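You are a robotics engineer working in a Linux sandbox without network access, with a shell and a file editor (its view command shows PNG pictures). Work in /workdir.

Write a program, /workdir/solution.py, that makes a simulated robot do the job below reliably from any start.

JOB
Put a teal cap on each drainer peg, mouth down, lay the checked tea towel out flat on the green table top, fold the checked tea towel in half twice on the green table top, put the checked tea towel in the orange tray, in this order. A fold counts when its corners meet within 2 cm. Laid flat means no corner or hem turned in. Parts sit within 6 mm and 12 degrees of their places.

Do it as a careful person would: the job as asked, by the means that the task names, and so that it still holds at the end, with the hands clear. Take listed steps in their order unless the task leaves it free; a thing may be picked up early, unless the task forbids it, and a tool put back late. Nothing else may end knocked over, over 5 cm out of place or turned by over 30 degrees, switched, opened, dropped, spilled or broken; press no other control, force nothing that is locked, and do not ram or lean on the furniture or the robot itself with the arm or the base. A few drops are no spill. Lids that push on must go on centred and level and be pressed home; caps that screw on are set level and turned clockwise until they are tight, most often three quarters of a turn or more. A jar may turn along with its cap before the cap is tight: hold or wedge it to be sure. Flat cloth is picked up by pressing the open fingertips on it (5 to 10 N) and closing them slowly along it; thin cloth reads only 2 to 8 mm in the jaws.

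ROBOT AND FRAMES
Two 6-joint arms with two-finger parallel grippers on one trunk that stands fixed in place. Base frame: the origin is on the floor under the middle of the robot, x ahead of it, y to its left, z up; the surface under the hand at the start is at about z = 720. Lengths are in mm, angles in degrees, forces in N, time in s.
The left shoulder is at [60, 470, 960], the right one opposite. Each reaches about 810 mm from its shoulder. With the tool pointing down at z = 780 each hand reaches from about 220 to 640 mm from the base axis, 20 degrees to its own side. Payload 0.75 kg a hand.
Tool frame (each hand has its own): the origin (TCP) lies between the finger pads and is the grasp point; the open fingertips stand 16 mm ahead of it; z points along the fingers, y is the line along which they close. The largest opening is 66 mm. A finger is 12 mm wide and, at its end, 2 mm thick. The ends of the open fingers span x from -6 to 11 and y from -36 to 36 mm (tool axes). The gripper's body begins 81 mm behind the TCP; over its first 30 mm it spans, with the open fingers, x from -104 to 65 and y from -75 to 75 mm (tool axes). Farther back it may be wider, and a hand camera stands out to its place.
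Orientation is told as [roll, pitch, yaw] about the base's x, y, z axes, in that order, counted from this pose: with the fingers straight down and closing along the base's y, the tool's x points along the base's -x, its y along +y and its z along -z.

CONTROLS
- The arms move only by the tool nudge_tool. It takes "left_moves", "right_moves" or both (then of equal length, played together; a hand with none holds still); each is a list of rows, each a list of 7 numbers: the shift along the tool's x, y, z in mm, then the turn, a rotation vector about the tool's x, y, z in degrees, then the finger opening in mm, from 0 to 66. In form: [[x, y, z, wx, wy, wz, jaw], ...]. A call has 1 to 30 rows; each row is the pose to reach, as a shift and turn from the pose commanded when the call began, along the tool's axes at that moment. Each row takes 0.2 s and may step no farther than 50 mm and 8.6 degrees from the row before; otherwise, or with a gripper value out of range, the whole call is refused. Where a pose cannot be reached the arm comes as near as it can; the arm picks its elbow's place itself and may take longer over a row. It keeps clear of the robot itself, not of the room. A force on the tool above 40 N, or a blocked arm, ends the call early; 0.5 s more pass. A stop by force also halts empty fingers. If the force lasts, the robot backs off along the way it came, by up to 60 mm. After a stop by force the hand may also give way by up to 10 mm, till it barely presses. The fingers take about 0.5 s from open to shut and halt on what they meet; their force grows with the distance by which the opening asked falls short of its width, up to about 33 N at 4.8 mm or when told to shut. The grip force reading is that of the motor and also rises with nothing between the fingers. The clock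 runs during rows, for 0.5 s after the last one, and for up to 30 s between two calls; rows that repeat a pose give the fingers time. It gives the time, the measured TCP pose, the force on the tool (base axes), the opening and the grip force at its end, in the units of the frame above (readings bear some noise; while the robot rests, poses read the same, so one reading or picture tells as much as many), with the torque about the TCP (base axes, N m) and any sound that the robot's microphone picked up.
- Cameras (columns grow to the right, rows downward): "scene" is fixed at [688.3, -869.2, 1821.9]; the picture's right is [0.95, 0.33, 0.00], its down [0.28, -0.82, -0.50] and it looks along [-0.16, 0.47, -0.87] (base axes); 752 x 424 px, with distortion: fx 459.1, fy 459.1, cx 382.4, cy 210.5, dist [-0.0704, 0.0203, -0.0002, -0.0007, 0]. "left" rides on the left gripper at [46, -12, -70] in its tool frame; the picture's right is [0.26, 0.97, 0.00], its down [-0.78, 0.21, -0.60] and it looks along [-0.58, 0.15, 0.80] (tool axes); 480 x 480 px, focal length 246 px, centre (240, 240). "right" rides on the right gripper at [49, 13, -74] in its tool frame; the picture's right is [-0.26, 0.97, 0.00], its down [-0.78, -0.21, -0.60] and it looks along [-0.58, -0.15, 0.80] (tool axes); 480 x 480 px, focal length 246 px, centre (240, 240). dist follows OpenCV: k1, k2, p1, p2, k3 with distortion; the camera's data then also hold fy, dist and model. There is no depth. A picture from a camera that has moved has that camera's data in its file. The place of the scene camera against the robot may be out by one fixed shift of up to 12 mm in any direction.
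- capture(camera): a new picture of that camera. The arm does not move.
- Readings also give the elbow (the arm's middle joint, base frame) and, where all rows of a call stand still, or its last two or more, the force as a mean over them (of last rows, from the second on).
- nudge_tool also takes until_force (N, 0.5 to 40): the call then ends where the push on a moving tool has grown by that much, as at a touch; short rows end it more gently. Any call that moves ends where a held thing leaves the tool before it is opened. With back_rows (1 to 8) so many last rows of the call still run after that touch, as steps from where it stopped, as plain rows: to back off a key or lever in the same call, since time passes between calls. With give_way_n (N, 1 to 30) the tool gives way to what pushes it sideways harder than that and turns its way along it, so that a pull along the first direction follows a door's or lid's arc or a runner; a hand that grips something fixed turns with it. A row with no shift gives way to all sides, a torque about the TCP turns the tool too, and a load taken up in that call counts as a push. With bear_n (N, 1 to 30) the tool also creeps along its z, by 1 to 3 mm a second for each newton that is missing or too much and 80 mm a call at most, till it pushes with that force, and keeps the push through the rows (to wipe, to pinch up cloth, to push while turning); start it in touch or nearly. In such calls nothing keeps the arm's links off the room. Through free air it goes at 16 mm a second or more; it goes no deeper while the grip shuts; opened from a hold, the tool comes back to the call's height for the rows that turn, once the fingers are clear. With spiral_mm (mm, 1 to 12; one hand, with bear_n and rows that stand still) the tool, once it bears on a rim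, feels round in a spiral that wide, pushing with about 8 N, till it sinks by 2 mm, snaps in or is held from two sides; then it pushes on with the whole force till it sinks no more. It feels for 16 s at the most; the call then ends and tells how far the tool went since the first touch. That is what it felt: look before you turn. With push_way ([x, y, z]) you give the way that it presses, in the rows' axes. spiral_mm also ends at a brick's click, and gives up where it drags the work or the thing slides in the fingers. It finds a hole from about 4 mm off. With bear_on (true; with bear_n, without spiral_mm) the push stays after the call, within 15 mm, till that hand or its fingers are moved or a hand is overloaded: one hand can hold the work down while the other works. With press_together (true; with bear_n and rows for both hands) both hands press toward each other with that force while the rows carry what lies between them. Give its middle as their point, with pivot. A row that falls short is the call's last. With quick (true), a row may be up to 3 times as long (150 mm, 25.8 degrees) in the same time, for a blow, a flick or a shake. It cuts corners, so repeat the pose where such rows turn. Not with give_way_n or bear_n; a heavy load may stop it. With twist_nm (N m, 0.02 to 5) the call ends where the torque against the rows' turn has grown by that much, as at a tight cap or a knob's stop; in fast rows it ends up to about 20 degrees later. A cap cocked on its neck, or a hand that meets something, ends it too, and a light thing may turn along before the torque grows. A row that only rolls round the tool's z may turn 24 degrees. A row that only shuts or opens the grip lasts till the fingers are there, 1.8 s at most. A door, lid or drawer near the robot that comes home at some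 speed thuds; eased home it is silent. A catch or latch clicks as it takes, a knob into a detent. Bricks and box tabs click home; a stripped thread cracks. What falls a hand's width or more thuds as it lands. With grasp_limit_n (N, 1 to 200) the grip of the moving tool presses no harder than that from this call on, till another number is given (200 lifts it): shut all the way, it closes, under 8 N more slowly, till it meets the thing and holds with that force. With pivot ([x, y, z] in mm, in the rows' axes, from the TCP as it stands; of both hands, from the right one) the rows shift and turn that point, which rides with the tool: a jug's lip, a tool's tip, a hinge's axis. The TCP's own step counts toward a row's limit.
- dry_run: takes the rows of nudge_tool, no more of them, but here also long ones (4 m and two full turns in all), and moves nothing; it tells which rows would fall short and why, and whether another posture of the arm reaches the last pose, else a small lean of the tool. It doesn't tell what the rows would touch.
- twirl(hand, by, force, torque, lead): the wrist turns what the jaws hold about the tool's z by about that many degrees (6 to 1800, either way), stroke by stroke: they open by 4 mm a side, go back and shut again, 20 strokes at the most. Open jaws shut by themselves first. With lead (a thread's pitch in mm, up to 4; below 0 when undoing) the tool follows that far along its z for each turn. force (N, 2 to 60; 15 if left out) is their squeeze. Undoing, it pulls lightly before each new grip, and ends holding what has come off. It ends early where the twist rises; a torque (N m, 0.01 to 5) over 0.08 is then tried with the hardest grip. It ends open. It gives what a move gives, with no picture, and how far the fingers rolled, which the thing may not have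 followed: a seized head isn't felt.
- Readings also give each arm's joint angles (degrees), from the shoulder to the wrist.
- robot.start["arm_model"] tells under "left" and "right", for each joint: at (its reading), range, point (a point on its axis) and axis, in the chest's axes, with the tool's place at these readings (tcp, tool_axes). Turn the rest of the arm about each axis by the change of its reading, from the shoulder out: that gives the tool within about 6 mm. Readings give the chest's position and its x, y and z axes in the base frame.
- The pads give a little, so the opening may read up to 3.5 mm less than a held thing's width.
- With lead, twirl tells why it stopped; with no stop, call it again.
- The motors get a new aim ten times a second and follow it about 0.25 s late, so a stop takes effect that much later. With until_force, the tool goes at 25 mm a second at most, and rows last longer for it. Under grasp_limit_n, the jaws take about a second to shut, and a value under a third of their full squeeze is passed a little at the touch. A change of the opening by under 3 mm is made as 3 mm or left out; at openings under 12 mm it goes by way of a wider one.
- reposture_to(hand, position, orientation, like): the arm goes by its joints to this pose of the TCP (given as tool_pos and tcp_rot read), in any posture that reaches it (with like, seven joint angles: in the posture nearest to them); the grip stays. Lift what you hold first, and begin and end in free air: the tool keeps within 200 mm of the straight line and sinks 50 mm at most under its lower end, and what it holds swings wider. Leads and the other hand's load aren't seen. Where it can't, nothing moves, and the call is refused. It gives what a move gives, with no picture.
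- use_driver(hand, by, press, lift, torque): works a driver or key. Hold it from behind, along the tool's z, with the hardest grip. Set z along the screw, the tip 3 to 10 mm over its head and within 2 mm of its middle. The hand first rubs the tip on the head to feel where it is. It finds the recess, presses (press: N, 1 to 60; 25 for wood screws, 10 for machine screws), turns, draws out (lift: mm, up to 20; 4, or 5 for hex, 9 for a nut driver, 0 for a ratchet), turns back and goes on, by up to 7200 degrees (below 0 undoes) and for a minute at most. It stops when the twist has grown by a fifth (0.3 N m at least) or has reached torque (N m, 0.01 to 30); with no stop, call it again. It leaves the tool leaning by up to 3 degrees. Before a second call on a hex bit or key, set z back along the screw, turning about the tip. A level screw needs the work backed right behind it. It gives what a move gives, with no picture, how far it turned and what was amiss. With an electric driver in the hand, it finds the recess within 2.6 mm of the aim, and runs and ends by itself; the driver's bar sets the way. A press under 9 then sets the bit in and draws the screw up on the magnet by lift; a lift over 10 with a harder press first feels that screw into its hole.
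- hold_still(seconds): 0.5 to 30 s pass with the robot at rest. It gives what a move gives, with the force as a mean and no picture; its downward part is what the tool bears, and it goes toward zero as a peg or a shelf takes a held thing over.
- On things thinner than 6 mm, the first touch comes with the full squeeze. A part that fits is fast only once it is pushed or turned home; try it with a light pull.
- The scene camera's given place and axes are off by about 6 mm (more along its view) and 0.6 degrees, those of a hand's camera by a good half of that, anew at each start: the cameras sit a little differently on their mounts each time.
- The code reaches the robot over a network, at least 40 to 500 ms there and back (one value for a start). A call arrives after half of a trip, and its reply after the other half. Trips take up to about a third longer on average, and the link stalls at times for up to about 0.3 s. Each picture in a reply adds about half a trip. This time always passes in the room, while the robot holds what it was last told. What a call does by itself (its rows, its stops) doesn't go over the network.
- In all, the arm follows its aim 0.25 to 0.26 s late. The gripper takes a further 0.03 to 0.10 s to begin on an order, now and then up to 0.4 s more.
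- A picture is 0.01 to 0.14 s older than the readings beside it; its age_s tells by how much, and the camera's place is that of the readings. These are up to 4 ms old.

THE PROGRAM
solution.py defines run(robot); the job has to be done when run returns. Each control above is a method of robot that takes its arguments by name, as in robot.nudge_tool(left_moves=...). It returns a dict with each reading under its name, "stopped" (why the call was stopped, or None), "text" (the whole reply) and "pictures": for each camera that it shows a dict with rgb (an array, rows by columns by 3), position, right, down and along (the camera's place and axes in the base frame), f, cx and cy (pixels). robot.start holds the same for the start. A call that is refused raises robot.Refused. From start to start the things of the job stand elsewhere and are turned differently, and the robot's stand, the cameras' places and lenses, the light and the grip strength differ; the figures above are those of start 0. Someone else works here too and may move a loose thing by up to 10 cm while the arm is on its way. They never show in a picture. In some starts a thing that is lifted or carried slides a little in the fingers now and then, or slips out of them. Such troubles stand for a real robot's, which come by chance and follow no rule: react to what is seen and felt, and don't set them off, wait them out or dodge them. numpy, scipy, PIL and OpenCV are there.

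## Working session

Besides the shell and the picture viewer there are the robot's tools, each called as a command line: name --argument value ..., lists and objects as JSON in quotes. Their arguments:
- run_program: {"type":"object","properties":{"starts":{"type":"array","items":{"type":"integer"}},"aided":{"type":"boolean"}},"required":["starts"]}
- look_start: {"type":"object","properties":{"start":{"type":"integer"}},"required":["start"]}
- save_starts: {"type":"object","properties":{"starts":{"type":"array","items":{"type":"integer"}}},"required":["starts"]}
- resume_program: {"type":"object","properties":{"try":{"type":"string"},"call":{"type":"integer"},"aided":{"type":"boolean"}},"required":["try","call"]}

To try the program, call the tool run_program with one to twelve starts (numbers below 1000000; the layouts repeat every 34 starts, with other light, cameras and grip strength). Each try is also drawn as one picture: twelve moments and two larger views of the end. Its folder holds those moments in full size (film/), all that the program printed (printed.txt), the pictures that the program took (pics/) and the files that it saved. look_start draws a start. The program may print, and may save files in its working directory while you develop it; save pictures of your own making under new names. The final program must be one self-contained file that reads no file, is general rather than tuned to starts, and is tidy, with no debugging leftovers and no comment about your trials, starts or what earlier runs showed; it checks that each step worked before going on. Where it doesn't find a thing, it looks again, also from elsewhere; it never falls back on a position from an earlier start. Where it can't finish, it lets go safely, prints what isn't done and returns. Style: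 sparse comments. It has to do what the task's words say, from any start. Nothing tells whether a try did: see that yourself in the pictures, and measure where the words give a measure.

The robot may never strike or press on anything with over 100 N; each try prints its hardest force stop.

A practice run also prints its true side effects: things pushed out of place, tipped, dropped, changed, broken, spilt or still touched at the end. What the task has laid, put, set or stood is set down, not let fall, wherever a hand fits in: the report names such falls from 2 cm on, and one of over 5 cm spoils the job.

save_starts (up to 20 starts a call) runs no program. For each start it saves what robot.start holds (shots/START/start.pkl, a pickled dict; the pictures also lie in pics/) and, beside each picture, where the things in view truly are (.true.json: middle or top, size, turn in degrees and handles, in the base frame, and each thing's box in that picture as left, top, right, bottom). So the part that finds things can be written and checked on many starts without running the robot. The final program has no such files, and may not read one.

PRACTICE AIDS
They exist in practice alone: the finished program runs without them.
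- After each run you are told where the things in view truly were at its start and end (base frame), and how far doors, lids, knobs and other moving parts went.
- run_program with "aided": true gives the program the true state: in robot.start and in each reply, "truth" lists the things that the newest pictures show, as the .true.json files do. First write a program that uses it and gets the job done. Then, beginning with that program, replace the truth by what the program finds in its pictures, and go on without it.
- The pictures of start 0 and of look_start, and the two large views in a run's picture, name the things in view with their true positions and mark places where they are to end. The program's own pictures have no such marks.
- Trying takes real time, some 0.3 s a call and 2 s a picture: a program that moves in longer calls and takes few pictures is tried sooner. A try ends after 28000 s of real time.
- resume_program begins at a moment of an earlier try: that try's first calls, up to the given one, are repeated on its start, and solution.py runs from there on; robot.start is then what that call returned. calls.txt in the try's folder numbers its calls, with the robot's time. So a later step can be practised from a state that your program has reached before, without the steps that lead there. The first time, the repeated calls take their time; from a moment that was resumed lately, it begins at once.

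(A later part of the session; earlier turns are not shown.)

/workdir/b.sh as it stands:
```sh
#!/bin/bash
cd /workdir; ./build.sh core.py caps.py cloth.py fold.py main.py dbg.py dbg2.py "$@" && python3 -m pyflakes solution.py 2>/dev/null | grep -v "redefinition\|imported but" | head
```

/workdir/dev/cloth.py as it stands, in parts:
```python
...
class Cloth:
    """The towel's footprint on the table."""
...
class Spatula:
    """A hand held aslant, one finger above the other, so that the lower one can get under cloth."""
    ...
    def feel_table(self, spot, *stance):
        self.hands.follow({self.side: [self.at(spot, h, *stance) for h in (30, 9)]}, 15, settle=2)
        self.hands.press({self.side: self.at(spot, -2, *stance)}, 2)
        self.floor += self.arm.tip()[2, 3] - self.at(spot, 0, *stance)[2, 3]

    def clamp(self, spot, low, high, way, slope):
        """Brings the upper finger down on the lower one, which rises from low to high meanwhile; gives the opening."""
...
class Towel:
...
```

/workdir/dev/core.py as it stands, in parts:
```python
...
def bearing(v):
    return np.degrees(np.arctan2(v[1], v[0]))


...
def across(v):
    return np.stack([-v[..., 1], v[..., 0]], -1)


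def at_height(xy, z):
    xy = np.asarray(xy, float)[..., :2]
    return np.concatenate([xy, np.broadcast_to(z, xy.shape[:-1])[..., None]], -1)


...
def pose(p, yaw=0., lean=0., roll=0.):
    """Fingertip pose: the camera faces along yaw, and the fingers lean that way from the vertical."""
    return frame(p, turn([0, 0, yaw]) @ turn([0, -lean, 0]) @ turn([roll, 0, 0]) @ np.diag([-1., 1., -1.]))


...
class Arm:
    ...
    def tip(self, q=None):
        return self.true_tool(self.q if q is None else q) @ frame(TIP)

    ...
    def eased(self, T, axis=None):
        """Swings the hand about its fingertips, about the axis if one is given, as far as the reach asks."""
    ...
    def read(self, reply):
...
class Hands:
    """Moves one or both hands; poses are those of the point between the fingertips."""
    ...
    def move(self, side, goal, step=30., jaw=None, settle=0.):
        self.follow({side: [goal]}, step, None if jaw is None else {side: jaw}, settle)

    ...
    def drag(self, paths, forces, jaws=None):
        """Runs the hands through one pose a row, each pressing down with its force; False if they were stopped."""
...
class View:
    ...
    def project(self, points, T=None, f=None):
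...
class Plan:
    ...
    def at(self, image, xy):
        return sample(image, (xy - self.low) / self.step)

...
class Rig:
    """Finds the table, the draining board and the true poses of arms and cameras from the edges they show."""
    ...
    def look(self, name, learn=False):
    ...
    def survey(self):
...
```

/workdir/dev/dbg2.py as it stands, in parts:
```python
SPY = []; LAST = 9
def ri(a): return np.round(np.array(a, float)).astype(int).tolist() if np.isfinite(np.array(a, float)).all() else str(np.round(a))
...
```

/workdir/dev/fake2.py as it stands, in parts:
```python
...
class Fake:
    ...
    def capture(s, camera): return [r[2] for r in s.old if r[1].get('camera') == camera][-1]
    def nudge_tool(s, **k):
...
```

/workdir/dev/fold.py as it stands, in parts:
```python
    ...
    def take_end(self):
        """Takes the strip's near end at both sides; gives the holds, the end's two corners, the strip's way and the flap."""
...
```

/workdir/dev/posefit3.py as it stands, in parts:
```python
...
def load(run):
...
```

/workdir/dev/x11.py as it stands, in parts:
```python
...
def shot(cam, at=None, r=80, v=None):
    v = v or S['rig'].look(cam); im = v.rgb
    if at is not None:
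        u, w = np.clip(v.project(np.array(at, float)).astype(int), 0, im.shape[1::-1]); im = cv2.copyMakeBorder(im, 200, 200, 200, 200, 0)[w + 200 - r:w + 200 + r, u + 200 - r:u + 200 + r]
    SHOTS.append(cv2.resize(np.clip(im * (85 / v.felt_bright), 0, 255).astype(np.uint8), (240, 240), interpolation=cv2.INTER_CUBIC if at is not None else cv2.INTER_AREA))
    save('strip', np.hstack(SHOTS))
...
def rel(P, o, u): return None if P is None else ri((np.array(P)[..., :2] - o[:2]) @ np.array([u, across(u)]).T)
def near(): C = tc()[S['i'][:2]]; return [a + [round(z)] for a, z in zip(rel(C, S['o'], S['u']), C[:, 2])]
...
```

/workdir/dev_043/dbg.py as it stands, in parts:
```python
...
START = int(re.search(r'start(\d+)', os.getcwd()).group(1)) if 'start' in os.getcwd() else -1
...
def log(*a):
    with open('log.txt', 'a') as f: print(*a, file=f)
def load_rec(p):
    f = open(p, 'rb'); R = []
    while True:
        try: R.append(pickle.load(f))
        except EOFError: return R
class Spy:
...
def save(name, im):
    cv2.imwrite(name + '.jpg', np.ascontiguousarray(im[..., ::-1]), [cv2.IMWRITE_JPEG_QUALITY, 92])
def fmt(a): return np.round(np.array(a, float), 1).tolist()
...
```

```bash
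cd /workdir; grep -n "class Hands" -A175 dev/core.py; sed -n 190,262p runs/080_start321/calls.txt | cut -c1-150
```

```text
256:class Hands:
257-    """Moves one or both hands; poses are those of the point between the fingertips."""
258-
259-    def __init__(self, robot):
260-        self.robot = robot
261-        self.arms = {side: Arm(side, robot.start) for side in SIDES}
262-
263-    def __getitem__(self, side):
264-        return self.arms[side]
265-
266-    def send(self, aims, jaws=None, free=True, **options):
267-        jaws = {s: (jaws or {}).get(s, [self[s].jaw] * len(aims[s])) for s in aims}
268-        reply = self.robot.nudge_tool(**{s + '_moves': self[s].rows(aims[s], jaws[s]) for s in aims}, **options)
269-        for side, arm in self.arms.items():
270-            before = arm.q
271-            arm.read(reply)
272-            if side in aims:
273-                arm.jaw = jaws[side][-1]
274-                arm.aim = arm.q.copy() if reply['stopped'] else aims[side][-1]
275-                if free:
276-                    lead = np.clip(arm.aim - arm.q, -2 * DEADBAND, 2 * DEADBAND)
277-                    arm.aim = arm.q + np.where(np.abs(arm.q - before) > .2, (lead + np.sign(lead) * DEADBAND) / 2, lead)
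278-        return reply
279-
280-    def follow(self, paths, step=30., jaws=None, settle=0.):
281-        """Runs the hands together through their lists of poses, easing in and out."""
282-        keys = {s: [self[s].tip()] + list(path) for s, path in paths.items()}
283-        legs = [max(max(norm(k[i + 1][:3, 3] - k[i][:3, 3]) / step,
284-                        norm(rotvec(k[i + 1][:3, :3] @ k[i][:3, :3].T)) / 6, 1e-3) for k in keys.values())
285-                for i in range(len(next(iter(keys.values()))) - 1)]
286-        marks = np.r_[0, np.cumsum(legs)]
287-        speeds = np.ones(int(np.ceil(marks[-1])) + 1)
288-        speeds[[0, -1]] = .5
289-        places = np.interp(np.cumsum(speeds) / speeds.sum() * marks[-1], marks, np.arange(len(marks)))
290-        aims = {}
291-        for side, k in keys.items():
292-            poses = [blend(k[min(int(t), len(legs) - 1)], k[min(int(t) + 1, len(legs))], t - min(int(t), len(legs) - 1))
293-                     for t in places]
294-            aims[side] = self[side].aims(self[side].joint_path(poses))
295-        ease = int(max(norm(self[s].tip(a[0])[:3, 3] - self[s].tip(self[s].aim)[:3, 3]) for s, a in aims.items()) / 36)
296-        aims = {s: [*np.linspace(self[s].aim, a[0], ease + 2)[1:-1], *a] for s, a in aims.items()}
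297-        for i in range(0, len(places) + ease, 30):
298-            part = {s: a[i:i + 30] for s, a in aims.items()}
299-            reply = self.send(part, {s: [w] * len(part[s]) for s, w in (jaws or {}).items()})
300-            astray = max(norm(self[s].tip()[:3, 3] - self[s].tip(part[s][-1])[:3, 3]) for s in part)
301-            if reply['stopped'] or astray > 45:
302-                raise Trouble('a move was cut short: %s' % reply['stopped'])
303-        for side in keys:
304-            self[side].goal = keys[side][-1]
305-        if settle:
306-            self.settle(list(keys), settle)
307-
308-    def move(self, side, goal, step=30., jaw=None, settle=0.):
309-        self.follow({side: [goal]}, step, None if jaw is None else {side: jaw}, settle)
310-
311-    def settle(self, sides, within):
312-        for _ in range(5):
313-            aims = {}
314-            for arm in map(self.arms.get, sides):
315-                off = (arm.goal[:3, 3] - arm.tip()[:3, 3]) * [1, 1, .5]
316-                if norm(off) > within:
317-                    miss = arm.joint_path([shifted(arm.tip(), off)])[0] - arm.q
318-                    lead = np.sign(miss) * np.maximum(np.sign(miss) * (arm.aim - arm.q), .6 * DEADBAND)
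319-                    aims[arm.side] = [np.where(np.abs(miss) > .07, arm.q + miss + lead, arm.aim)] * 2
320-            if not aims:
321-                return
322-            self.send(aims)
323-
324-    def press(self, goals, force):
325-        """Lowers the fingertips onto the goals and leaves them pressing down there."""
326-        aims = {}
327-        for side, goal in goals.items():
328-            arm = self[side]
329-            way = [blend(arm.tip(), goal, t) for t in (.3, .6, .85, 1)]
330-            aims[side] = arm.aims(arm.joint_path(way))
331-            aims[side] += [aims[side][-1] + t * arm.strain(aims[side][-1], -force * UP) for t in (.4, .8, 1, 1)]
332-            arm.goal = goal
333-        return self.send(aims, free=False)
334-
335-    def drag(self, paths, forces, jaws=None):
336-        """Runs the hands through one pose a row, each pressing down with its force; False if they were stopped."""
337-        aims = {s: [q + self[s].strain(q, -forces[s] * UP) for q in self[s].aims(self[s].joint_path(path + path[-1:]))]
338-                for s, path in paths.items()}
339-        for i in range(0, len(next(iter(aims.values()))), 30):
340-            widths = {s: [*w, w[-1]][i:i + 30] for s, w in (jaws or {}).items()}
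341-            if self.send({s: a[i:i + 30] for s, a in aims.items()}, widths, free=False)['stopped']:
342-                return False
343-        return True
344-
345-    def rise(self, sides, by):
346-        self.follow({s: [shifted(self[s].tip(), by * UP)] for s in sides}, 15)
347-
348-    def park(self, *sides):
349-        self.follow({s: [self[s].parked] for s in sides}, 40, dict.fromkeys(sides, 66))
350-
351-    def set_jaws(self, widths, rows=1, free=True, **options):
352-        aims = {s: [self[s].aim] * (rows + 1) for s in widths}
353-        jaws = {s: [*np.linspace(self[s].jaw, w, rows + 1)[1:], w] for s, w in widths.items()}
354-        return self.send(aims, jaws, free, **options)
355-
356-    def set_down(self):
357-        """Lowers what the hands hold till it touches, and opens them."""
358-        aims = {}
359-        for side, arm in self.arms.items():
360-            if arm.jaw == 0 and arm.width > 1:
361-                T = arm.tip()
362-                room = max(min(T[2, 3], apply(T, BODY)[:, 2].min()) - TABLE_Z - 6, 0)
363-                aims[side] = arm.aims(arm.joint_path([arm.eased(shifted(T, -h * UP)) for h in np.linspace(0, room, 20)]))
364-        if aims:
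365-            self.send(aims, until_force=15)
366-            self.set_jaws({s: min(self[s].width + 20, 66) for s in aims}, 3)
367-
368-    def back_out(self):
369-        """Draws the fingers out along their length and lifts the hands."""
370-        backs = {s: arm.tip() @ frame([0, 0, -40]) for s, arm in self.arms.items() if arm.tip()[2, 3] < 840}
371-        if backs:
372-            self.follow({s: [self[s].eased(shifted(T, h * UP)) for h in (10, 110)] for s, T in backs.items()}, 15)
373-
374-    def unwind(self):
375-        """Parks the hands by their joints, however the wrists are turned."""
376-        paths = {s: np.linspace(arm.q, arm.solve(arm.parked, arm.rest), 60) for s, arm in self.arms.items()}
377-        for part in (slice(30), slice(30, 60)):
378-            self.send({s: path[part] for s, path in paths.items()}, {s: [66] * 30 for s in paths})
379-
380-
381-# ---------------------------------------------------------------- pictures
382-
383-def finger_points(local, sign, width):
384-    return (np.array(local, float) + [0, width / 2, 0]) * [1, sign, 1]
385-
386-
387-def finger_outline(width):
388-    """Points on the edges of the fingers that the hand's camera sees against the room, and their directions."""
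389-    edges = [([8.3, 3, 16], [17.1, 19, -25], np.linspace(.08, .6, 12)),
390-             ([-1, 0, 16], [8.3, 0, 16], np.linspace(.2, .8, 6)),
391-             ([-20.5, 5, -40], [-1, 0, 16], np.linspace(.1, .95, 16))]
392-    points, ways = [], []
393-    for sign, (a, b, shares) in itertools.product((-1, 1), edges):
394-        a, b = finger_points([a, b], sign, width)
395-        points += [a + t * (b - a) for t in shares]
396-        ways += [-sign * unit(b - a)] * len(shares)
397-    return np.array(points), np.array(ways)
398-
399-
400-FINGER_HULL = [[-2, -1, 17], [9.3, -1, 17], [9.3, 4, 17], [19, 20, -25], [24, 32, -48], [22, 45, -52],
401-               [-29, 5, -60], [-29, 50, -60], [-25, 0, -75]]
402-
403-
404-class View:
405-    """One picture, with its camera's pose and its colours sorted."""
406-
407-    def __init__(self, name, picture, arm=None):
408-        self.name, self.arm = name, arm
409-        self.rgb = picture['rgb']
410-        axes = np.c_[picture['right'], picture['down'], picture['along']]
411-        self.given = frame(picture['position'], Rotation.from_matrix(axes).as_matrix())
412-        self.T = self.given
413-        self.given_f = self.f = np.array([picture['f'], picture.get('fy', picture['f'])], float)
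414-        self.centre = np.array([picture['cx'], picture['cy']]) - .5
415-        self.dist = np.array(picture.get('dist', np.zeros(5)), float)
416-        self.hidden = np.zeros(self.rgb.shape[:2], bool)
417-        if arm:
418-            self.q, self.width = arm.q.copy(), arm.width
419-        self.smooth = cv2.GaussianBlur(self.rgb.astype(np.float32), (0, 0), 1.)
420-        self.sort_colours()
421-
422-    def sort_colours(self):
423-        r, g, b = np.moveaxis(np.log(self.smooth + 4), -1, 0)
424-        self.verdant, self.cool = 2 * g - r - b, b - r
425-        self.bright = self.smooth.max(2)
426-        felt = (self.verdant > .5) & (np.abs(self.cool - .15) < .4) & (self.bright > 30)
427-        self.felt_bright = 80.
428-        if felt.sum() > 4000:
429-            self.cool = self.cool - np.median(self.cool[felt]) + .17
430-            self.felt_bright = np.median(self.bright[felt])
431-        self.green = (self.verdant > .4) & (np.abs(self.cool - .13) < .33) & (self.bright > 15)
190 287.0 s capture
191 287.3 s capture
192 287.7 s capture
193 290.1 s nudge_tool
194 292.5 s nudge_tool
195 299.4 s nudge_tool
196 300.3 s nudge_tool
197 302.3 s nudge_tool
198 305.3 s nudge_tool
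199 305.5 s capture
200 306.1 s capture
201 306.5 s capture
202 310.7 s nudge_tool
203 311.0 s capture
204 311.9 s capture
205 314.6 s nudge_tool
206 316.6 s nudge_tool
207 317.7 s nudge_tool
208 320.1 s nudge_tool
209 322.6 s nudge_tool
210 324.4 s nudge_tool
211 326.5 s nudge_tool
212 327.7 s nudge_tool
213 329.2 s nudge_tool
214 332.0 s nudge_tool
215 334.2 s nudge_tool
216 334.4 s capture
217 334.9 s capture
218 335.4 s capture
219 339.3 s nudge_tool
220 339.5 s capture
221 340.4 s capture
222 343.2 s nudge_tool
223 345.2 s nudge_tool
224 346.4 s nudge_tool
225 347.5 s nudge_tool
226 348.6 s nudge_tool
227 351.0 s nudge_tool
228 353.6 s nudge_tool
229 355.3 s nudge_tool
230 357.5 s nudge_tool
231 358.6 s nudge_tool
232 360.3 s nudge_tool
233 362.9 s nudge_tool
234 365.1 s nudge_tool
235 365.3 s capture
236 365.8 s capture
237 366.3 s capture
238 371.1 s nudge_tool
239 371.3 s capture
240 372.2 s capture
241 375.1 s nudge_tool
242 377.1 s nudge_tool
243 378.2 s nudge_tool
244 379.4 s nudge_tool
245 380.5 s nudge_tool
246 382.9 s nudge_tool
247 385.4 s nudge_tool
248 387.2 s nudge_tool
249 389.3 s nudge_tool
250 390.5 s nudge_tool
251 392.2 s nudge_tool
252 395.0 s nudge_tool
253 397.4 s nudge_tool
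254 397.6 s capture
255 398.2 s capture
256 398.7 s capture
257 403.4 s nudge_tool
258 403.6 s capture
259 404.6 s capture
260 407.3 s nudge_tool
261 409.3 s nudge_tool
262 410.4 s nudge_tool
```

```bash
cd /workdir; cat > dev/x16.py <<'EOF'

class Dumped(BaseException): pass
X = eval(open('/workdir/dev/x16.txt').read())
def side_shot(spot):
    shot('left', at_height(spot, 728), 60); shot('right', at_height(spot, 728), 110)
def scoop(self, spot, way, depth, height, slope, opening, climb):
    depth, height, slope, opening, climb = X.get('p', [(depth, height, slope, opening, climb)] * 9)[S.get('k', 0)]
    L = self.hands['left']
    self.hands.move('left', L.eased(pose(at_height(spot - 45 * S['u'] + 70 * across(S['u']), 765), -35, -15)))
    self.hands.move(self.side, self.at(spot - 40 * way, 60, way, 45, 0, opening), jaw=opening)
    self.feel_table(spot - 11 * way, way, slope, 0, opening)
    def low():
        T = self.arm.tip(); p = T[:3, 3] - (self.arm.width / 2 * np.sign(T[2, 1]) + 3 * T[2, 1]) * T[:3, 1]
        return fmt([(p[:2] - spot) @ way, (p[:2] - spot) @ across(way), p[2] - self.floor])
    side_shot(spot); log('  felt', round(self.floor - 720, 1), low(), ri(self.arm.force))
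    skim = [(d, climb * (max(d, 0) / depth) ** 2 - .5) for d in np.linspace(-8, depth, 8)]
    rise = np.linspace(skim[-1], (depth + 3, height), 5)[1:]
    for part in (skim, rise):
        path = [self.at(spot + d * way, h, way, slope, 0, opening) for d, h in part]
        self.hands.drag({self.side: path}, {self.side: 0})
        side_shot(spot); log('  part', low(), ri(self.arm.force), near())
    w = self.clamp(spot + rise[-1, 0] * way, height, height + 2, way, slope); side_shot(spot)
    log('  scooped', w, 'spot', rel(spot, S['o'], S['u']), 'way', ri(bearing(way) - bearing(S['u'])), low(), 'q', ri(self.arm.q))
    S['k'] = S.get('k', 0) + 1
    if w > 1 or S["k"] == X.get('n', 2): raise Dumped
    return w
Spatula.scoop = scoop
@guarded
def run(robot):
    s = Spy.__new__(Spy); s.r = robot; s.start = pickle.load(open('/workdir/shots/%d/start.pkl' % START, 'rb')); s.Refused = robot.Refused; s.n = 0; s.t = 0; s.old = []
    s.truth = robot.start.get('truth'); s.rec = open('rec.pkl', 'wb'); SPY.append(s)
    pickle.dump(('start', {}, s.start), s.rec)
    hands = Hands(s)
    for a in hands.arms.values(): a.read(robot.start); a.aim = a.q.copy(); a.goal = a.tip()
    rig = Rig(s, hands); S['rig'] = rig
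    s.capture(camera='scene')
    s.board = next(np.array(t['centre'][:2]) for t in s.truth if t['name'] == 'draining board')
    rig.survey()
    towel = Towel(hands, rig); towel.middle = np.array([527, 22.])
    try: towel.take_end()
    except Dumped: pass
    print(open('log.txt').read()[-2500:])
EOF
echo "{}" > dev/x16.txt; ./b.sh x11.py x16.py; grep -n "def survey" -A40 dev/core.py; python3 -c "
import pickle; s=pickle.load(open('/workdir/shots/321/start.pkl','rb')); print(s.keys())"; cat dev/dbg2.py | head -50
```

```text
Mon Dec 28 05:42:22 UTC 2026
618:    def survey(self):
619-        hands = self.hands
620-        self.unpack(np.zeros_like(self.packed()))
621-        self.finger_edges = {}
622-        table = board = False
623-        for right in ([330, -400, 1020], [300, -560, 1000], [420, -250, 1020], [230, -330, 1050]):
624-            hands.follow({'left': [pose([330, 260, 980], 0, -15)], 'right': [pose(right, 0, -20)]}, 40)
625-            scene, above = self.look('scene'), self.look('right')
626-            table = table or self.guess_table(scene)
627-            board = table and (self.guess_board(scene) or self.guess_board(above))
628-            if board:
629-                break
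630-        else:
631-            raise Trouble('the table and the draining board are not in sight')
632-        self.views = [scene, above, self.look('left')]
633-        t, b = at_height(self.table, TABLE_Z), at_height(self.board, TABLE_Z)
634-        for left, right in ((pose(t + [-150, 400, 150], 50), pose(b + [20, -20, 150], 60)),
635-                            (pose(t + [-20, 300, 120], -35, 25), pose(b + [-30, 0, 90], 0)),
636-                            (pose(t + [-160, 220, 140], -75, 5), pose(b + [30, 0, 150], -60)),
637-                            (pose(t + [-110, 400, 170], -150, -10), pose(b + [50, 230, 130], 55, 25)),
638-                            (pose(t + [-140, 440, 110], -20, 0), pose(b + [130, 120, 180], 150, -10))):
639-            hands.follow({'left': [left], 'right': [right]}, 40)
640-            self.views += [self.look(side) for side in SIDES]
641-        if np.median(self.calibrate()) > 1.5:
642-            raise Trouble('the cameras do not agree on the table')
643-        if not self.locate_tray(self.views):
644-            raise Trouble('the tray is not in sight')
645-
646-    def locate_tray(self, views):
647-        plan = Plan(self.outline(), 0, 2.)
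648-        orange = plan.vote(views, lambda view: view.orange * 1. - view.green, TRAY_RIM)
649-        orange[depth_inside(plan.points, self.outline()) < 20] = 0
650-        if (orange > 0).sum() * plan.step ** 2 < .3 * np.prod(TRAY_SIZE):
651-            return False
652-        self.tray = plan.fit(orange, TRAY_SIZE)
653-        return True
654-
655-    def tray_in_place(self, views):
656-        plan = Plan(rectangle(self.tray, TRAY_SIZE), 0, 3.)
657-        bare = plan.vote(views, lambda view: view.green * 2. - 1, TRAY_RIM) > 0
658-        return (bare & (depth_inside(plan.points, rectangle(self.tray, TRAY_SIZE)) > 8)).sum() * plan.step ** 2 < 400
dict_keys(['stopped', 'text', 'time_s', 'left_tool_pos', 'left_tcp_rot', 'left_ft_force', 'left_moment', 'left_width', 'left_gripper_force', 'left_joint angles', 'left_elbow', 'right_tool_pos', 'right_tcp_rot', 'right_ft_force', 'right_moment', 'right_width', 'right_gripper_force', 'right_joint angles', 'right_elbow', 'chest position', 'chest axes', 'pictures', 'arm_model'])

SPY = []; LAST = 9
def ri(a): return np.round(np.array(a, float)).astype(int).tolist() if np.isfinite(np.array(a, float)).all() else str(np.round(a))
def truth_line(kind):
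    s = SPY[0]
    if not s.truth: return ''
    if kind == 'caps':
        return [ri(t['centre']) + ([t['tilt']] if t.get('tilt') else []) for t in s.truth if 'bottle' in t['name']]
    t = s.towel()
    if not t: return 'no towel'
    C = np.array(t['own_corners']); d = lambda a, b: int(round(norm(C[a] - C[b])))
    P = [d(0, 3), d(1, 2), d(0, 1), d(3, 2), d(0, 2), d(1, 3)]
    if t['lies_open'] > .8: return 'flat %s top %d %s' % (ri(C.mean(0)[:2]), t['top_z'] - 720, P)
    if P[2] > 300:
        u = unit(C[1] + C[2] - C[0] - C[3])[:2]; M = np.array([u, across(u)])
        return 'strip %s %d top %d gaps %s %s len %d' % (ri(C.mean(0) - [0, 0, 720]), bearing(u), t['top_z'] - 720, ri(M @ (C[0] - C[3])[:2]), ri(M @ (C[1] - C[2])[:2]), P[2])
    return 'at %s %s open %.2f top %d max %d' % (ri(C.mean(0) - [0, 0, 720]), ri(C - C.mean(0)), t['lies_open'], t['top_z'] - 720, max(P))
def trace(cls, name, show=lambda s, a, r: ''):
    f = getattr(cls, name)
    def g(self, *a, **k):
        r = f(self, *a, **k)
        msg = show(self, a, r)
        if msg is not None: log(SPY[0].n, name, msg)
        return r
    setattr(cls, name, g)
def show_inspect(s, a, r):
    return truth_line('towel')
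old_cloth = Cloth.__init__
def new_cloth(self, views, rig, *a, **k):
    old_cloth(self, views, rig, *a, **k); self.views = views
Cloth.__init__ = new_cloth
def snap_cloth(s, a, r):
    lo, hi = np.array([200., -330]), np.array([740., 480])
    if r.points[:, 1].mean() < -250: lo[1], hi[1] = -700, 110
    save('c%03d' % SPY[0].n, ortho(r.views, lo, hi, 1.4))
    return show_inspect(s, a, r)
exec(open('/workdir/dev/traces.py').read())
real_run = run
@guarded
def run(robot):
    SPY.append(Spy(robot)); real_run(SPY[0]); log('END', SPY[0].t, truth_line('towel'))

old_steps = steps
def steps(hands, rig):
    all_ = old_steps(hands, rig); S['rig'] = rig
    return all_[:1] + all_[1 + FIRST:1 + LAST]
```

resume_program --try "080_start321" --call 198 --aided true

```text
start 321: the program ran to its end; ended at 372 s after 45 calls; force stops 0; side effects: tea towel is still touched; picture: runs/082_start321/film.png
truly, at the start (base frame, mm): teal bottle cap middle [285.0, -468.0, 734.0], turned -90.0 degrees; teal bottle cap middle [275.0, -409.0, 734.0], turned -40.0 degrees; teal bottle cap middle [285.0, -350.0, 734.0], turned 10.0 degrees; teal bottle cap middle [275.0, -291.0, 734.0], turned 60.0 degrees; teal bottle cap middle [285.0, -232.0, 734.0], turned 110.0 degrees; checked tea towel middle [468.0, 193.0, 721.0], its own corners [[240.0, 15.0, 721.0], [701.0, 50.0, 722.0], [689.0, 366.0, 721.0], [228.0, 331.0, 721.0]], 100% lying open; green table top top [498.0, -150.0, 720.0], turned -90.0 degrees; orange tray top [563.0, -350.0, 724.0], turned 0.0 degrees; cap drainer middle [370.0, -350.0, 746.0], turned 0.0 degrees; draining board middle [328.0, -350.0, 724.0], turned 0.0 degrees; orange tray middle [563.0, -350.0, 735.0], turned 0.0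 degrees
truly, at the end (base frame, mm): teal bottle cap middle [368.0, -449.0, 759.0], turned -90.0 degrees; teal bottle cap middle [371.0, -400.0, 759.0], turned -41.0 degrees; teal bottle cap middle [371.0, -350.0, 759.0], turned 11.0 degrees; teal bottle cap middle [368.0, -300.0, 759.0], turned 60.0 degrees; teal bottle cap middle [370.0, -250.0, 759.0], turned 109.0 degrees; checked tea towel middle [519.0, 23.0, 722.0], its own corners [[768.0, 4.0, 721.0], [336.0, 165.0, 723.0], [324.0, 168.0, 721.0], [757.0, 10.0, 721.0]], 53% lying open; green table top top [498.0, -150.0, 720.0], turned -90.0 degrees; orange tray top [563.0, -350.0, 724.0], turned 0.0 degrees; draining board middle [328.0, -350.0, 724.0], turned 0.0 degrees; cap drainer middle [370.0, -350.0, 746.0], turned 0.0 degrees; orange tray middle [563.0, -350.0, 735.0], turned 0.0 degrees
20 calibrate [0.3, 2.3, 2.3, 2.0, 2.6, 1.9, 2.2, 2.4, 2.7, 2.2, 2.1, 0.5, 2.4]
20 locate_tray [64.9, -203.0, -90.0]
24 inspect strip [547, 87, 2] 159 top 17 gaps [-12, 2] [-13, 0] len 459
FOUND None theta -21 corner [-1, 4] bend [4, -154] [[0, 0, 1], [13, 1, 3]]
  felt 0.9 [-9.5, -0.2, 0.2] [-7, -11, 12]
  part [9.8, 0.9, 0.3] [-7, -15, 8] [[0, 0, 1], [13, 1, 3]]
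  part [9.3, 0.6, 0.3] [0, -2, -10] [[0, 0, 1], [13, 1, 3]]
  scooped 1.9 spot [34, -158] way 96 [13.9, -0.0, 13.9] q [57, 45, 109, 154, 33, -75]
```

View /workdir/runs/082_start321/strip.jpg

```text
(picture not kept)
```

```bash
cd /workdir; grep -h -A8 "^FOUND" runs/073_start*/log.txt | grep "scoop floor\|crease" | head -60; grep -n "def aims" -B2 -A28 dev/core.py
```

```text
  scoop floor 1.5 miss [0.1, 1.3, 1.6] F [-3, -7, 4] [[0, 1, 1], [13, 1, 3]]
  scoop floor 1.5 miss [-0.4, -0.8, -5.0] F [0, 3, -7] [[0, 1, 1], [13, 1, 3]]
  crease [[-1, 0, 1], [12, 0, 3]] 2.2
  scoop floor 0.2 miss [2.2, -2.6, -1.0] F [-4, -7, 6] [[0, 0, 1], [15, 1, 3]]
  scoop floor 0.2 miss [-1.8, -2.0, -7.5] F [1, -1, -7] [[0, 0, 1], [15, 1, 3]]
  crease [[0, -2, 1], [13, -2, 3]] 2.0
  scoop floor 0.8 miss [0.3, 0.8, 0.9] F [-6, -6, 5] [[0, 0, 1], [16, 0, 3]]
  scoop floor 0.8 miss [0.0, -1.8, -5.6] F [1, 0, -7] [[0, 0, 1], [16, 0, 3]]
  crease [[-1, 0, 1], [15, -1, 3]] 2.2
  scoop floor 1.1 miss [2.1, 0.9, 1.5] F [-4, -6, 5] [[0, 0, 1], [13, 1, 3]]
  scoop floor 1.1 miss [0.3, -1.7, -6.3] F [0, 0, -7] [[0, 0, 1], [13, 1, 3]]
  crease [[-1, 0, 1], [13, 0, 3]] 1.9
  scoop floor 0.8 miss [0.8, 0.9, 1.2] F [-2, -8, 4] [[0, 0, 1], [13, 0, 3]]
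  scoop floor 0.8 miss [-0.8, -2.3, -7.8] F [2, 5, -9] [[0, 0, 1], [13, 0, 3]]
  crease [[-1, 0, 1], [13, 0, 3]] 2.1
  scoop floor 0.3 miss [-0.4, 1.6, -1.1] F [-4, -6, 4] [[0, 0, 1], [13, 1, 3]]
  scoop floor 0.3 miss [-2.5, -1.3, -7.5] F [3, 5, -9] [[0, 0, 1], [13, 1, 3]]
  crease [[0, 0, 1], [13, 1, 3]] 2.0
  scoop floor 0.8 miss [-2.0, 1.1, -0.6] F [-3, -7, 4] [[0, 0, 1], [7, 1, 5]]
  scoop floor 0.8 miss [-3.1, -0.3, -6.7] F [-1, -1, -6] [[0, 0, 1], [7, 1, 5]]
  crease [[-1, 0, 1], [7, 1, 5]] 2.0
  scoop floor 0.6 miss [2.0, 0.5, 0.1] F [-4, -7, 5] [[0, 0, 1], [6, 1, 3]]
  scoop floor 0.6 miss [-0.4, -1.8, -6.7] F [3, 7, -8] [[0, 0, 1], [6, 1, 3]]
  crease [[0, 0, 1], [5, 1, 3]] 2.0
  scoop floor 3.0 miss [0.3, 1.7, 0.7] F [-5, -7, 4] [[0, 1, 1], [13, 3, 3]]
  scoop floor 3.0 miss [-1.7, -1.8, -8.2] F [2, 5, -7] [[0, 1, 1], [13, 3, 3]]
  crease [[0, 1, 1], [13, 3, 3]] 2.2
  scoop floor 1.6 miss [-1.3, -0.8, -0.6] F [-4, -7, 5] [[0, 0, 1], [13, 1, 3]]
  scoop floor 1.6 miss [-2.3, -2.5, -7.5] F [-1, -2, -5] [[0, 0, 1], [13, 1, 3]]
  crease [[-1, -1, 1], [13, 0, 3]] 2.1
  scoop floor 0.7 miss [0.0, -1.1, 0.0] F [-4, -6, 4] [[0, 0, 1], [14, 0, 3]]
  scoop floor 0.7 miss [-0.4, -2.0, -6.1] F [0, -3, -7] [[0, 0, 1], [14, 0, 3]]
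  crease [[-1, -1, 1], [13, 0, 3]] 2.2
  scoop floor 0.6 miss [0.1, 0.2, 0.5] F [-3, -8, 5] [[0, 0, 1], [13, 2, 3]]
  scoop floor 0.6 miss [-0.9, -1.7, -6.4] F [0, -2, -4] [[0, 0, 1], [13, 2, 3]]
  crease [[-2, -2, 1], [10, 1, 3]] 2.0
  scoop floor 0.8 miss [-2.4, 2.5, -0.0] F [-4, -6, 4] [[0, 0, 1], [13, 0, 3]]
  scoop floor 0.8 miss [-4.8, -1.2, -8.0] F [3, 4, -8] [[0, 0, 1], [13, 0, 3]]
  crease [[0, 0, 1], [12, 0, 3]] 2.1
  scoop floor 0.6 miss [-3.2, 2.7, 0.8] F [-3, -7, 5] [[0, 0, 1], [12, 2, 3]]
  scoop floor 0.6 miss [-3.4, -1.8, -7.6] F [2, 5, -8] [[0, 0, 1], [12, 2, 3]]
  crease [[0, 0, 1], [12, 2, 3]] 2.1
233-        return np.array(path)
234-
235:    def aims(self, path):
236-        """Commands that lead each joint by what its friction holds it back."""
237-        lead, last, aims = np.clip(self.aim - self.q, -DEADBAND, DEADBAND), self.q, []
238-        for q in path:
239-            moving = np.abs(q - last) > DEADBAND / 3
240-            lead = np.where(moving, np.sign(q - last) * DEADBAND, lead)
241-            last = np.where(moving, q, last)
242-            aims.append(q + lead)
243-        return aims
244-
245-    def strain(self, q, force):
246-        """By how much the commands must lead the joints for the fingertips to push with that force."""
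247-        tool, axes, points = self.chain(q)
248-        return np.degrees(np.cross(axes, apply(tool, TIP) - points) @ force / 1000 / STIFFNESS)
249-
250-    def rows(self, aims, jaws):
251-        back = np.linalg.inv(self.chain(self.aim)[0])
252-        steps = [back @ self.chain(q)[0] for q in aims]
253-        return [[*map(float, T[:3, 3]), *map(float, rotvec(T[:3, :3])), float(jaw)] for T, jaw in zip(steps, jaws)]
254-
255-
256-class Hands:
257-    """Moves one or both hands; poses are those of the point between the fingertips."""
258-
259-    def __init__(self, robot):
260-        self.robot = robot
261-        self.arms = {side: Arm(side, robot.start) for side in SIDES}
262-
263-    def __getitem__(self, side):
```

```bash
cd /workdir
cat > /tmp/m.py <<'EOF'
import sys, pickle, numpy as np
src = open('/workdir/solution.py').read()
EOF
cat dev/fake2.py | head -60; grep -n "def mask_fingers" -A22 dev/core.py; grep -n "class Plan" -A45 dev/core.py; grep -n "def refine" -A32 dev/core.py
```

```text
# offline kinematic test of fold_across + put_in_tray with ideal perception. usage: fake2.py TRY [angle]
import sys, os, runpy, numpy as np, pickle, traceback
base = sys.argv[1]; ang = float(sys.argv[2]) if len(sys.argv) > 2 else 8
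d = '/tmp/fake_start' + base.split('start')[-1]; os.makedirs(d, exist_ok=True); os.chdir(d); os.system('rm -f *.txt *.jpg')
G = {}; exec(compile(open('/workdir/solution.py').read(), 'solution.py', 'exec'), G)
R = G['load_rec']('/workdir/runs/%s/rec.pkl' % base)
class Fake:
    Refused = RuntimeError
    def __init__(s):
        s.old = R[:20]; s.start = R[0][2]; s.t = 0
        s.arms = {k: G['Arm'](k, s.start) for k in G['SIDES']}
        s.last = dict([r[2] for r in s.old if 'left_width' in r[2]][-1])
        for a in s.arms.values(): a.read(s.last)
        s.lo = {k: np.full(6, 999.) for k in s.arms}; s.hi = {k: np.full(6, -999.) for k in s.arms}
    def capture(s, camera): return [r[2] for r in s.old if r[1].get('camera') == camera][-1]
    def nudge_tool(s, **k):
        for side, a in s.arms.items():
            if side + '_moves' in k:
                T0 = a.chain(a.q)[0]; prev = np.zeros(6); assert len(k[side + '_moves']) <= 30; n = len(k[side + '_moves'])
                for r in k[side + '_moves']:
                    assert np.linalg.norm(np.array(r[:3]) - prev[:3]) <= 50 and 0 <= r[6] <= 66, r
                    assert np.linalg.norm(G['rotvec'](G['turn'](prev[3:6]).T @ G['turn'](r[3:6]))) <= 8.6, r
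                    prev = np.array(r[:6]); q0 = a.q; a.q = a.solve(T0 @ G['nudged'](r), a.q, True)
                    if np.abs(a.q - q0).max() > 22: print('fast joint', side, q0.round(), a.q.round())
                    s.lo[side] = np.minimum(s.lo[side], a.q); s.hi[side] = np.maximum(s.hi[side], a.q)
                s.last[side + '_joint angles'] = np.insert(a.q, 2, 0); s.last[side + '_tool_pos'] = a.chain(a.q)[0][:3, 3]; s.last[side + '_width'] = max(r[6], 2.3)
        s.t += .2 * n + .7; s.last['stopped'] = None; s.last['text'] = ''
        return dict(s.last)
F = Fake(); spy = G['Spy'](F); G['SPY'].append(spy); H = G['Hands'](spy); rig = G['Rig'](spy, H)
cache = '/tmp/cal_%s.pkl' % base
if os.path.exists(cache):
    x, rig.tray = pickle.load(open(cache, 'rb')); rig.unpack(x); spy.n = 19
    for a in H.arms.values(): a.read(F.last); a.aim = a.q.copy()
else:
    rig.survey(); pickle.dump((rig.packed(), rig.tray), open(cache, 'wb'))
tw = G['Towel'](H, rig); rect = G['rectangle']; tw.beside = tw.free_y() - 325; rig.tray_in_place = lambda v: True
class C:
    def __init__(s, p): s.p = np.array(p, float); s.p[2] = (s.p[2] + 60) % 180 - 60; s.points = s.p[None, :2]
    def fit(s, size): return s.p.copy()
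    def change(s, o): return 0
state = [C([400, tw.beside + 325, 90])]
def inspect(self, *a):
    x, y = np.clip(state[0].p[0] - 60, 320, 480), state[0].p[1]
    H.follow({s: [H[s].eased(G['pose'](p, 0, -10))] for s, p in (('left', [x, y + 140, 900]), ('right', [x, min(y - 140, -60), 900]))}, 40); return state[0]
T = G['Towel']; T.inspect = inspect; T.glance = lambda s: state[0]
sw = T.swivel
def swivel(self, cloth, place, goal, *a):
    sw(self, cloth, place, goal, *a); state[0] = C(goal + [0, 0, ang - 8])
T.swivel = swivel
def outline(self, size, cloth=None):
    p = state[0].p; a = G['wrap'](p[2], 90); return state[0], rect([*p[:2], a], size if abs(p[2]) < 45 else size[::-1])
T.outline = outline
class CC:
    def __init__(s, *a): pass
    def corner_near(s, g, d, w): return g
    def change(s, o): return 0
    def edge(s, p, w): return p + 40 * w
G['Cloth'] = CC; rig.look = lambda k, learn=False: None; G['peek'] = lambda *a: None; T.flap = lambda *a: 29.
try:
    state[0] = C([400, tw.beside + 325, 90]); tw.fold_across(); print('t', F.t); state[0] = C([440, 55, -20 + ang - 8]); tw.draw_into_tray(); print('t', F.t)
468:    def mask_fingers(self):
469-        T = self.arm.mount @ nudged(self.arm.mount_error)
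470-        mask = np.zeros(self.hidden.shape, np.uint8)
471-        for sign in (-1, 1):
472-            uv = self.project(finger_points(FINGER_HULL, sign, self.width), T)
473-            cv2.fillConvexPoly(mask, cv2.convexHull(np.clip(uv, -9000, 9000).astype(np.int32)), 1)
474-        mask[int(.86 * len(mask)):] = 1
475-        self.hidden = morph(mask, cv2.MORPH_DILATE, 2)
476-
477-    def mask_arm(self, arm):
478-        mask = np.zeros(self.hidden.shape, np.uint8)
479-        for lump in arm.bulk():
480-            ahead = (lump - self.T[:3, 3]) @ self.T[:3, 2] > 15
481-            if ahead.sum() > 2:
482-                uv = np.clip(self.project(lump[ahead]), -9000, 9000)
483-                cv2.fillConvexPoly(mask, cv2.convexHull(uv.astype(np.int32)), 1)
484-        self.hidden = self.hidden | morph(mask, cv2.MORPH_DILATE, 2)
485-
486-
487-class Plan:
488-    """A level grid onto which pictures are projected."""
489-
490-    def __init__(self, corners, margin, step):
487:class Plan:
488-    """A level grid onto which pictures are projected."""
489-
490-    def __init__(self, corners, margin, step):
491-        self.low, self.step = np.min(corners, 0)[:2] - margin, step
492-        axes = map(np.arange, self.low, np.max(corners, 0)[:2] + margin, (step, step))
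493-        self.points = np.stack(np.meshgrid(*axes), -1)
494-
495-    def of(self, view, image, z):
496-        points = at_height(self.points, z)
497-        uv = view.project(points).astype(np.float32)
498-        return cv2.remap(image.astype(np.float32), uv, None, cv2.INTER_LINEAR), view.sees(points)
499-
500-    def at(self, image, xy):
501-        return sample(image, (xy - self.low) / self.step)
502-
503-    def vote(self, views, verdict, z):
504-        """The verdict (1, -1, or 0 for none) on each point, led by the view that shows it sharpest."""
505-        votes = 0.
506-        for view in views:
507-            value, seen = self.of(view, verdict(view), z)
508-            rays = at_height(self.points, z) - view.T[:3, 3]
509-            votes = votes + seen * value * (view.f[0] * rays[..., 2] / norm(rays) ** 2) ** 6
510-        return np.sign(votes) * (np.abs(votes) > 1e-6)
511-
512-    def fit(self, verdicts, size):
513-        """Centre and angle of the rectangle of that size whose verdicts add up to most."""
514-        verdicts = verdicts.astype(np.float32)
515-        middle, steps = np.median(self.points[verdicts > 0], 0), np.arange(-420, 420, 3.)
516-
517-        def best_at(angle):
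518-            u = heading(angle)
519-            grid = middle + steps[None, :, None] * u + steps[:, None, None] * across(u)
520-            sums = cv2.boxFilter(self.at(verdicts, grid), -1, tuple(int(s / 6) * 2 + 1 for s in size), normalize=False)
521-            return sums.max(), *grid.reshape(-1, 2)[sums.argmax()], angle
522-
523-        rough = max(map(best_at, range(-90, 90, 4)))[3]
524-        return np.array(max(map(best_at, rough + np.arange(-3, 3.1, .5)))[1:])
525-
526-
527-def steepest(image, uv, normals, reach):
528-    """Where the image rises most along each normal, and by how much."""
529-    steps = np.arange(-reach - .75, reach + .76, .25)
530-    values = sample(image, uv[:, None] + steps[:, None] * normals[:, None], np.nan)
531-    rise = np.nan_to_num(values[:, 6:] - values[:, :-6], nan=-1e3)
532-    best = rise.argmax(1)
747:    def refine(self, view):
748-        """Takes one more view into the fit, since the arms' errors differ with their posture."""
749-        for reach in (8, 4):
750-            self.adjust([view], [self.match_finely(view, reach)], reach / 2)
751-        self.prior = self.adjust([view], [self.match_finely(view, 3)], 1.)
752-
753-    def calibrate(self):
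754-        """Fits everything to the views gathered so far; gives the usual miss of their edges in pixels."""
755-        spread = np.r_[(self.ARM_SPREAD + self.MOUNT_SPREAD) * 2, self.SCENE_SPREAD, 1e4, 1e4, 1., 1e4, 1e4, 1e3]
756-        self.prior = 0 * spread, np.diag(spread ** -2.)
757-        for side in SIDES:
758-            self.fit_fingers(side)
759-        for view in self.views:
760-            self.place(view)
761-        for gate in (55, 40, 25, 12):
762-            self.adjust(self.views, [self.match_roughly(v, gate) for v in self.views], gate / 4, SIDES)
763-        for reach in (5, 3):
764-            matches = [self.match_finely(v, reach) for v in self.views]
765-            fit = self.adjust(self.views, matches, 1., SIDES)
766-        self.prior = fit
767-        for arm in self.hands.arms.values():
768-            arm.goal = arm.tip()
769-        return [np.median(np.abs(self.edge_misses(v, m, self.packed()))) if len(m[0]) > 10 else np.inf
770-                for v, m in zip(self.views, matches)]
```

```bash
cd /workdir; cp -r dev dev_080 2>/dev/null; python3 - <<'EOF'
s = open('dev/x16.py').read()
s = s.replace("""    L = self.hands['left']
    self.hands.move('left', L.eased(pose(at_height(spot - 45 * S['u'] + 70 * across(S['u']), 765), -35, -15)))
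""", """    spot = spot + X.get('bias', [0] * 9)[S.get('k', 0)] * way
""")
s = s.replace("shot('left', at_height(spot, 728), 60); shot", "shot")
s = s.replace("""    skim = [""", """    v = S['rig'].look('right')
    for z in (3, 6, 9):
        c = Cloth([v], S['rig'], self.floor + z, 0); P = (c.points - spot) @ np.c_[way, across(way)]
        log('   ahead z', z, [round(float(P[np.abs(P[:, 1] - b) < 2, 0].min()), 1) for b in (-12, -8, -4, 0, 4, 8, 12, 16)])
    im = v.rgb.copy(); im[v.hidden] //= 2; im[v.hidden, 0] += 60
    for b in (-12, 0, 12):
        for d in (-11, 0, 12): cv2.circle(im, tuple(v.project(at_height(spot + d * way + b * across(way), self.floor + 6)).astype(int)), 2, (255, 255 * (b > 0), 0), -1)
    save('felt%d' % S.get('k', 0), cv2.resize(im[120:400, 100:380], None, fx=2, fy=2))
    skim = [""")
s = s.replace("if w > 1 or S", "if S")
s = s.replace("    return w\n", "    return w\n")
open('dev/x16.py', 'w').write(s)
EOF
echo "{'bias': [-7, -7, 0], 'n': 2}" > dev/x16.txt; sed -i 's/if S\["k"\] == X/if w > 1 or S["k"] == X/' dev/x16.py; ./b.sh x11.py x16.py
```

```text
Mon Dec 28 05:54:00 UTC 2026
```

resume_program --try "080_start321" --call 198 --aided true

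```text
start 321: the program ran to its end; ended at 370 s after 40 calls; force stops 0; side effects: tea towel is still touched; picture: runs/083_start321/film.png
truly, at the start (base frame, mm): teal bottle cap middle [285.0, -468.0, 734.0], turned -90.0 degrees; teal bottle cap middle [275.0, -409.0, 734.0], turned -40.0 degrees; teal bottle cap middle [285.0, -350.0, 734.0], turned 10.0 degrees; teal bottle cap middle [275.0, -291.0, 734.0], turned 60.0 degrees; teal bottle cap middle [285.0, -232.0, 734.0], turned 110.0 degrees; checked tea towel middle [468.0, 193.0, 721.0], its own corners [[240.0, 15.0, 721.0], [701.0, 50.0, 722.0], [689.0, 366.0, 721.0], [228.0, 331.0, 721.0]], 100% lying open; green table top top [498.0, -150.0, 720.0], turned -90.0 degrees; orange tray top [563.0, -350.0, 724.0], turned 0.0 degrees; cap drainer middle [370.0, -350.0, 746.0], turned 0.0 degrees; draining board middle [328.0, -350.0, 724.0], turned 0.0 degrees; orange tray middle [563.0, -350.0, 735.0], turned 0.0 degrees
truly, at the end (base frame, mm): teal bottle cap middle [368.0, -449.0, 759.0], turned -90.0 degrees; teal bottle cap middle [371.0, -400.0, 759.0], turned -41.0 degrees; teal bottle cap middle [371.0, -350.0, 759.0], turned 11.0 degrees; teal bottle cap middle [368.0, -300.0, 759.0], turned 60.0 degrees; teal bottle cap middle [370.0, -250.0, 759.0], turned 109.0 degrees; checked tea towel middle [519.0, 23.0, 722.0], its own corners [[768.0, 4.0, 721.0], [337.0, 165.0, 723.0], [325.0, 169.0, 721.0], [757.0, 10.0, 721.0]], 53% lying open; green table top top [498.0, -150.0, 720.0], turned -90.0 degrees; orange tray top [563.0, -350.0, 724.0], turned 0.0 degrees; draining board middle [328.0, -350.0, 724.0], turned 0.0 degrees; cap drainer middle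 [370.0, -350.0, 746.0], turned 0.0 degrees; orange tray middle [563.0, -350.0, 735.0], turned 0.0 degrees
20 calibrate [0.3, 2.5, 2.1, 2.2, 2.4, 2.2, 2.4, 3.2, 2.4, 2.1, 2.6, 2.0, 2.9]
20 locate_tray [64.9, -203.0, -90.0]
24 inspect strip [547, 87, 2] 159 top 17 gaps [-12, 2] [-13, 0] len 459
FOUND None theta -21 corner [-1, 4] bend [3, -154] [[0, 0, 1], [13, 1, 3]]
  felt 0.9 [-8.1, -1.8, 0.1] [-4, -7, 10]
   ahead z 3 [8.3, 8.2, 8.9, 8.5, 8.8, 9.4, 9.7, 10.4]
   ahead z 6 [6.1, 5.7, 5.6, 6.3, 5.9, 7.2, 6.8, 8.1]
   ahead z 9 [3.2, 2.8, 3.1, 3.4, 3.6, 3.9, 4.6, 5.2]
  part [13.0, 0.6, 1.8] [-4, -6, 4] [[0, 0, 1], [13, 1, 3]]
  part [13.3, 1.3, 6.5] [0, 0, -6] [[0, 0, 1], [13, 1, 3]]
  scooped 1.9 spot [34, -164] way 96 [14.7, -0.1, 14.2] q [57, 44, 110, 153, 33, -75]
```

```bash
cd /workdir; cat > dev/x17.py <<'EOF'

@guarded
def run(robot):
    st = pickle.load(open('/workdir/shots/%d/start.pkl' % START, 'rb'))
    R = load_rec('/workdir/runs/083_start321/rec.pkl')[:21]
    s = Spy.__new__(Spy); s.r = robot; s.start = st; s.Refused = robot.Refused; s.n = 0; s.t = 0; s.old = R
    s.truth = robot.start.get('truth'); s.rec = open('rec.pkl', 'wb'); SPY.append(s)
    pickle.dump(('start', {}, s.start), s.rec)
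    hands = Hands(s); rig = Rig(s, hands); S['rig'] = rig
    s.capture(camera='scene')
    s.board = next(np.array(t['centre'][:2]) for t in s.truth if t['name'] == 'draining board')
    try: rig.survey()
    except Exception as e: log('survey', e, s.n)
    s.old = []
    for a in hands.arms.values(): a.read(robot.start); a.aim = a.q.copy(); a.goal = a.tip()
    arm = hands['right']
    def low():
        T = arm.tip(); return fmt(T[:3, 3] - (arm.width / 2 * np.sign(T[2, 1]) + 3 * T[2, 1]) * T[:3, 1]), arm.width, ri(arm.q), ri(robot.start['right_ft_force'])
    log('now', low())
    save('a', rig.look('right').rgb); save('al', rig.look('left').rgb)
    for w in (30, 15, 0):
        r = s.nudge_tool(right_moves=[[0, 0, 0, 0, 0, 0, w]] * 3); arm.read(r); log(w, low()); save('b%d' % w, rig.look('right').rgb)
    print(open('log.txt').read()[-2500:])
EOF
./b.sh x11.py x17.py; python3 - <<'EOF'
import pickle
f=open('/workdir/runs/083_start321/rec.pkl','rb')
for i in range(24):
    r=pickle.load(f); print(i, r[0], r[1].get('camera'))
EOF
```

```text
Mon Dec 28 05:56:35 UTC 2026
0 start None
1 capture scene
2 nudge_tool None
3 capture scene
4 capture right
5 capture left
6 nudge_tool None
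7 capture left
8 capture right
9 nudge_tool None
10 capture left
11 capture right
12 nudge_tool None
13 capture left
14 capture right
15 nudge_tool None
16 capture left
17 capture right
18 nudge_tool None
19 capture left
20 capture right
21 nudge_tool None
22 capture left
23 capture right
```

resume_program --try "080_start321" --call 210 --aided true

```text
start 321: the program ran to its end; ended at 337 s after 8 calls; force stops 0; side effects: none; picture: runs/084_start321/film.png
truly, at the start (base frame, mm): teal bottle cap middle [285.0, -468.0, 734.0], turned -90.0 degrees; teal bottle cap middle [275.0, -409.0, 734.0], turned -40.0 degrees; teal bottle cap middle [285.0, -350.0, 734.0], turned 10.0 degrees; teal bottle cap middle [275.0, -291.0, 734.0], turned 60.0 degrees; teal bottle cap middle [285.0, -232.0, 734.0], turned 110.0 degrees; checked tea towel middle [468.0, 193.0, 721.0], its own corners [[240.0, 15.0, 721.0], [701.0, 50.0, 722.0], [689.0, 366.0, 721.0], [228.0, 331.0, 721.0]], 100% lying open; green table top top [498.0, -150.0, 720.0], turned -90.0 degrees; orange tray top [563.0, -350.0, 724.0], turned 0.0 degrees; cap drainer middle [370.0, -350.0, 746.0], turned 0.0 degrees; draining board middle [328.0, -350.0, 724.0], turned 0.0 degrees; orange tray middle [563.0, -350.0, 735.0], turned 0.0 degrees
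truly, at the end (base frame, mm): teal bottle cap middle [368.0, -449.0, 759.0], turned -90.0 degrees; teal bottle cap middle [371.0, -400.0, 759.0], turned -41.0 degrees; teal bottle cap middle [371.0, -350.0, 759.0], turned 11.0 degrees; teal bottle cap middle [368.0, -300.0, 759.0], turned 60.0 degrees; teal bottle cap middle [370.0, -250.0, 759.0], turned 109.0 degrees; checked tea towel middle [519.0, 24.0, 722.0], its own corners [[768.0, 4.0, 721.0], [340.0, 169.0, 723.0], [328.0, 173.0, 721.0], [757.0, 10.0, 721.0]], 53% lying open; green table top top [498.0, -150.0, 720.0], turned -90.0 degrees; orange tray top [563.0, -350.0, 724.0], turned 0.0 degrees; draining board middle [328.0, -350.0, 724.0], turned 0.0 degrees; cap drainer middle [370.0, -350.0, 746.0], turned 0.0 degrees
---- live from call 21
20 calibrate [0.3, 2.5, 2.1, 2.2, 2.4, 2.2, 2.4, 3.2, 2.4, 2.1, 2.6, 2.0, 2.9]
20 locate_tray [64.9, -203.0, -90.0]
now ([310.0, 22.8, 726.9], 43.9, [57, 44, 107, 151, 30, -72], [3, 4, -7])
30 ([311.3, 26.4, 733.3], 30.0, [57, 44, 107, 151, 29, -72], [3, 4, -7])
15 ([312.0, 30.5, 739.5], 14.9, [57, 44, 107, 150, 29, -72], [3, 4, -7])
0 ([313.6, 34.7, 746.0], 0.0, [57, 44, 107, 151, 30, -72], [3, 4, -7])
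```

```bash
cd /workdir; python3 - <<'EOF'
import cv2, numpy as np
ims=[cv2.imread('runs/084_start321/%s.jpg'%n)[100:400,110:410] for n in ('a','b30','b15','b0')]
ims.append(cv2.resize(cv2.imread('runs/083_start321/felt0.jpg'),(300,300)))
ims.append(cv2.resize(cv2.imread('runs/084_start321/al.jpg'),(300,300)))
o=np.vstack([np.hstack(ims[:3]),np.hstack(ims[3:])])
cv2.imwrite('v/a.png',cv2.resize(np.clip(o*1.4,0,255).astype(np.uint8),None,fx=1.5,fy=1.5))
EOF
```

```text
(no output)
```

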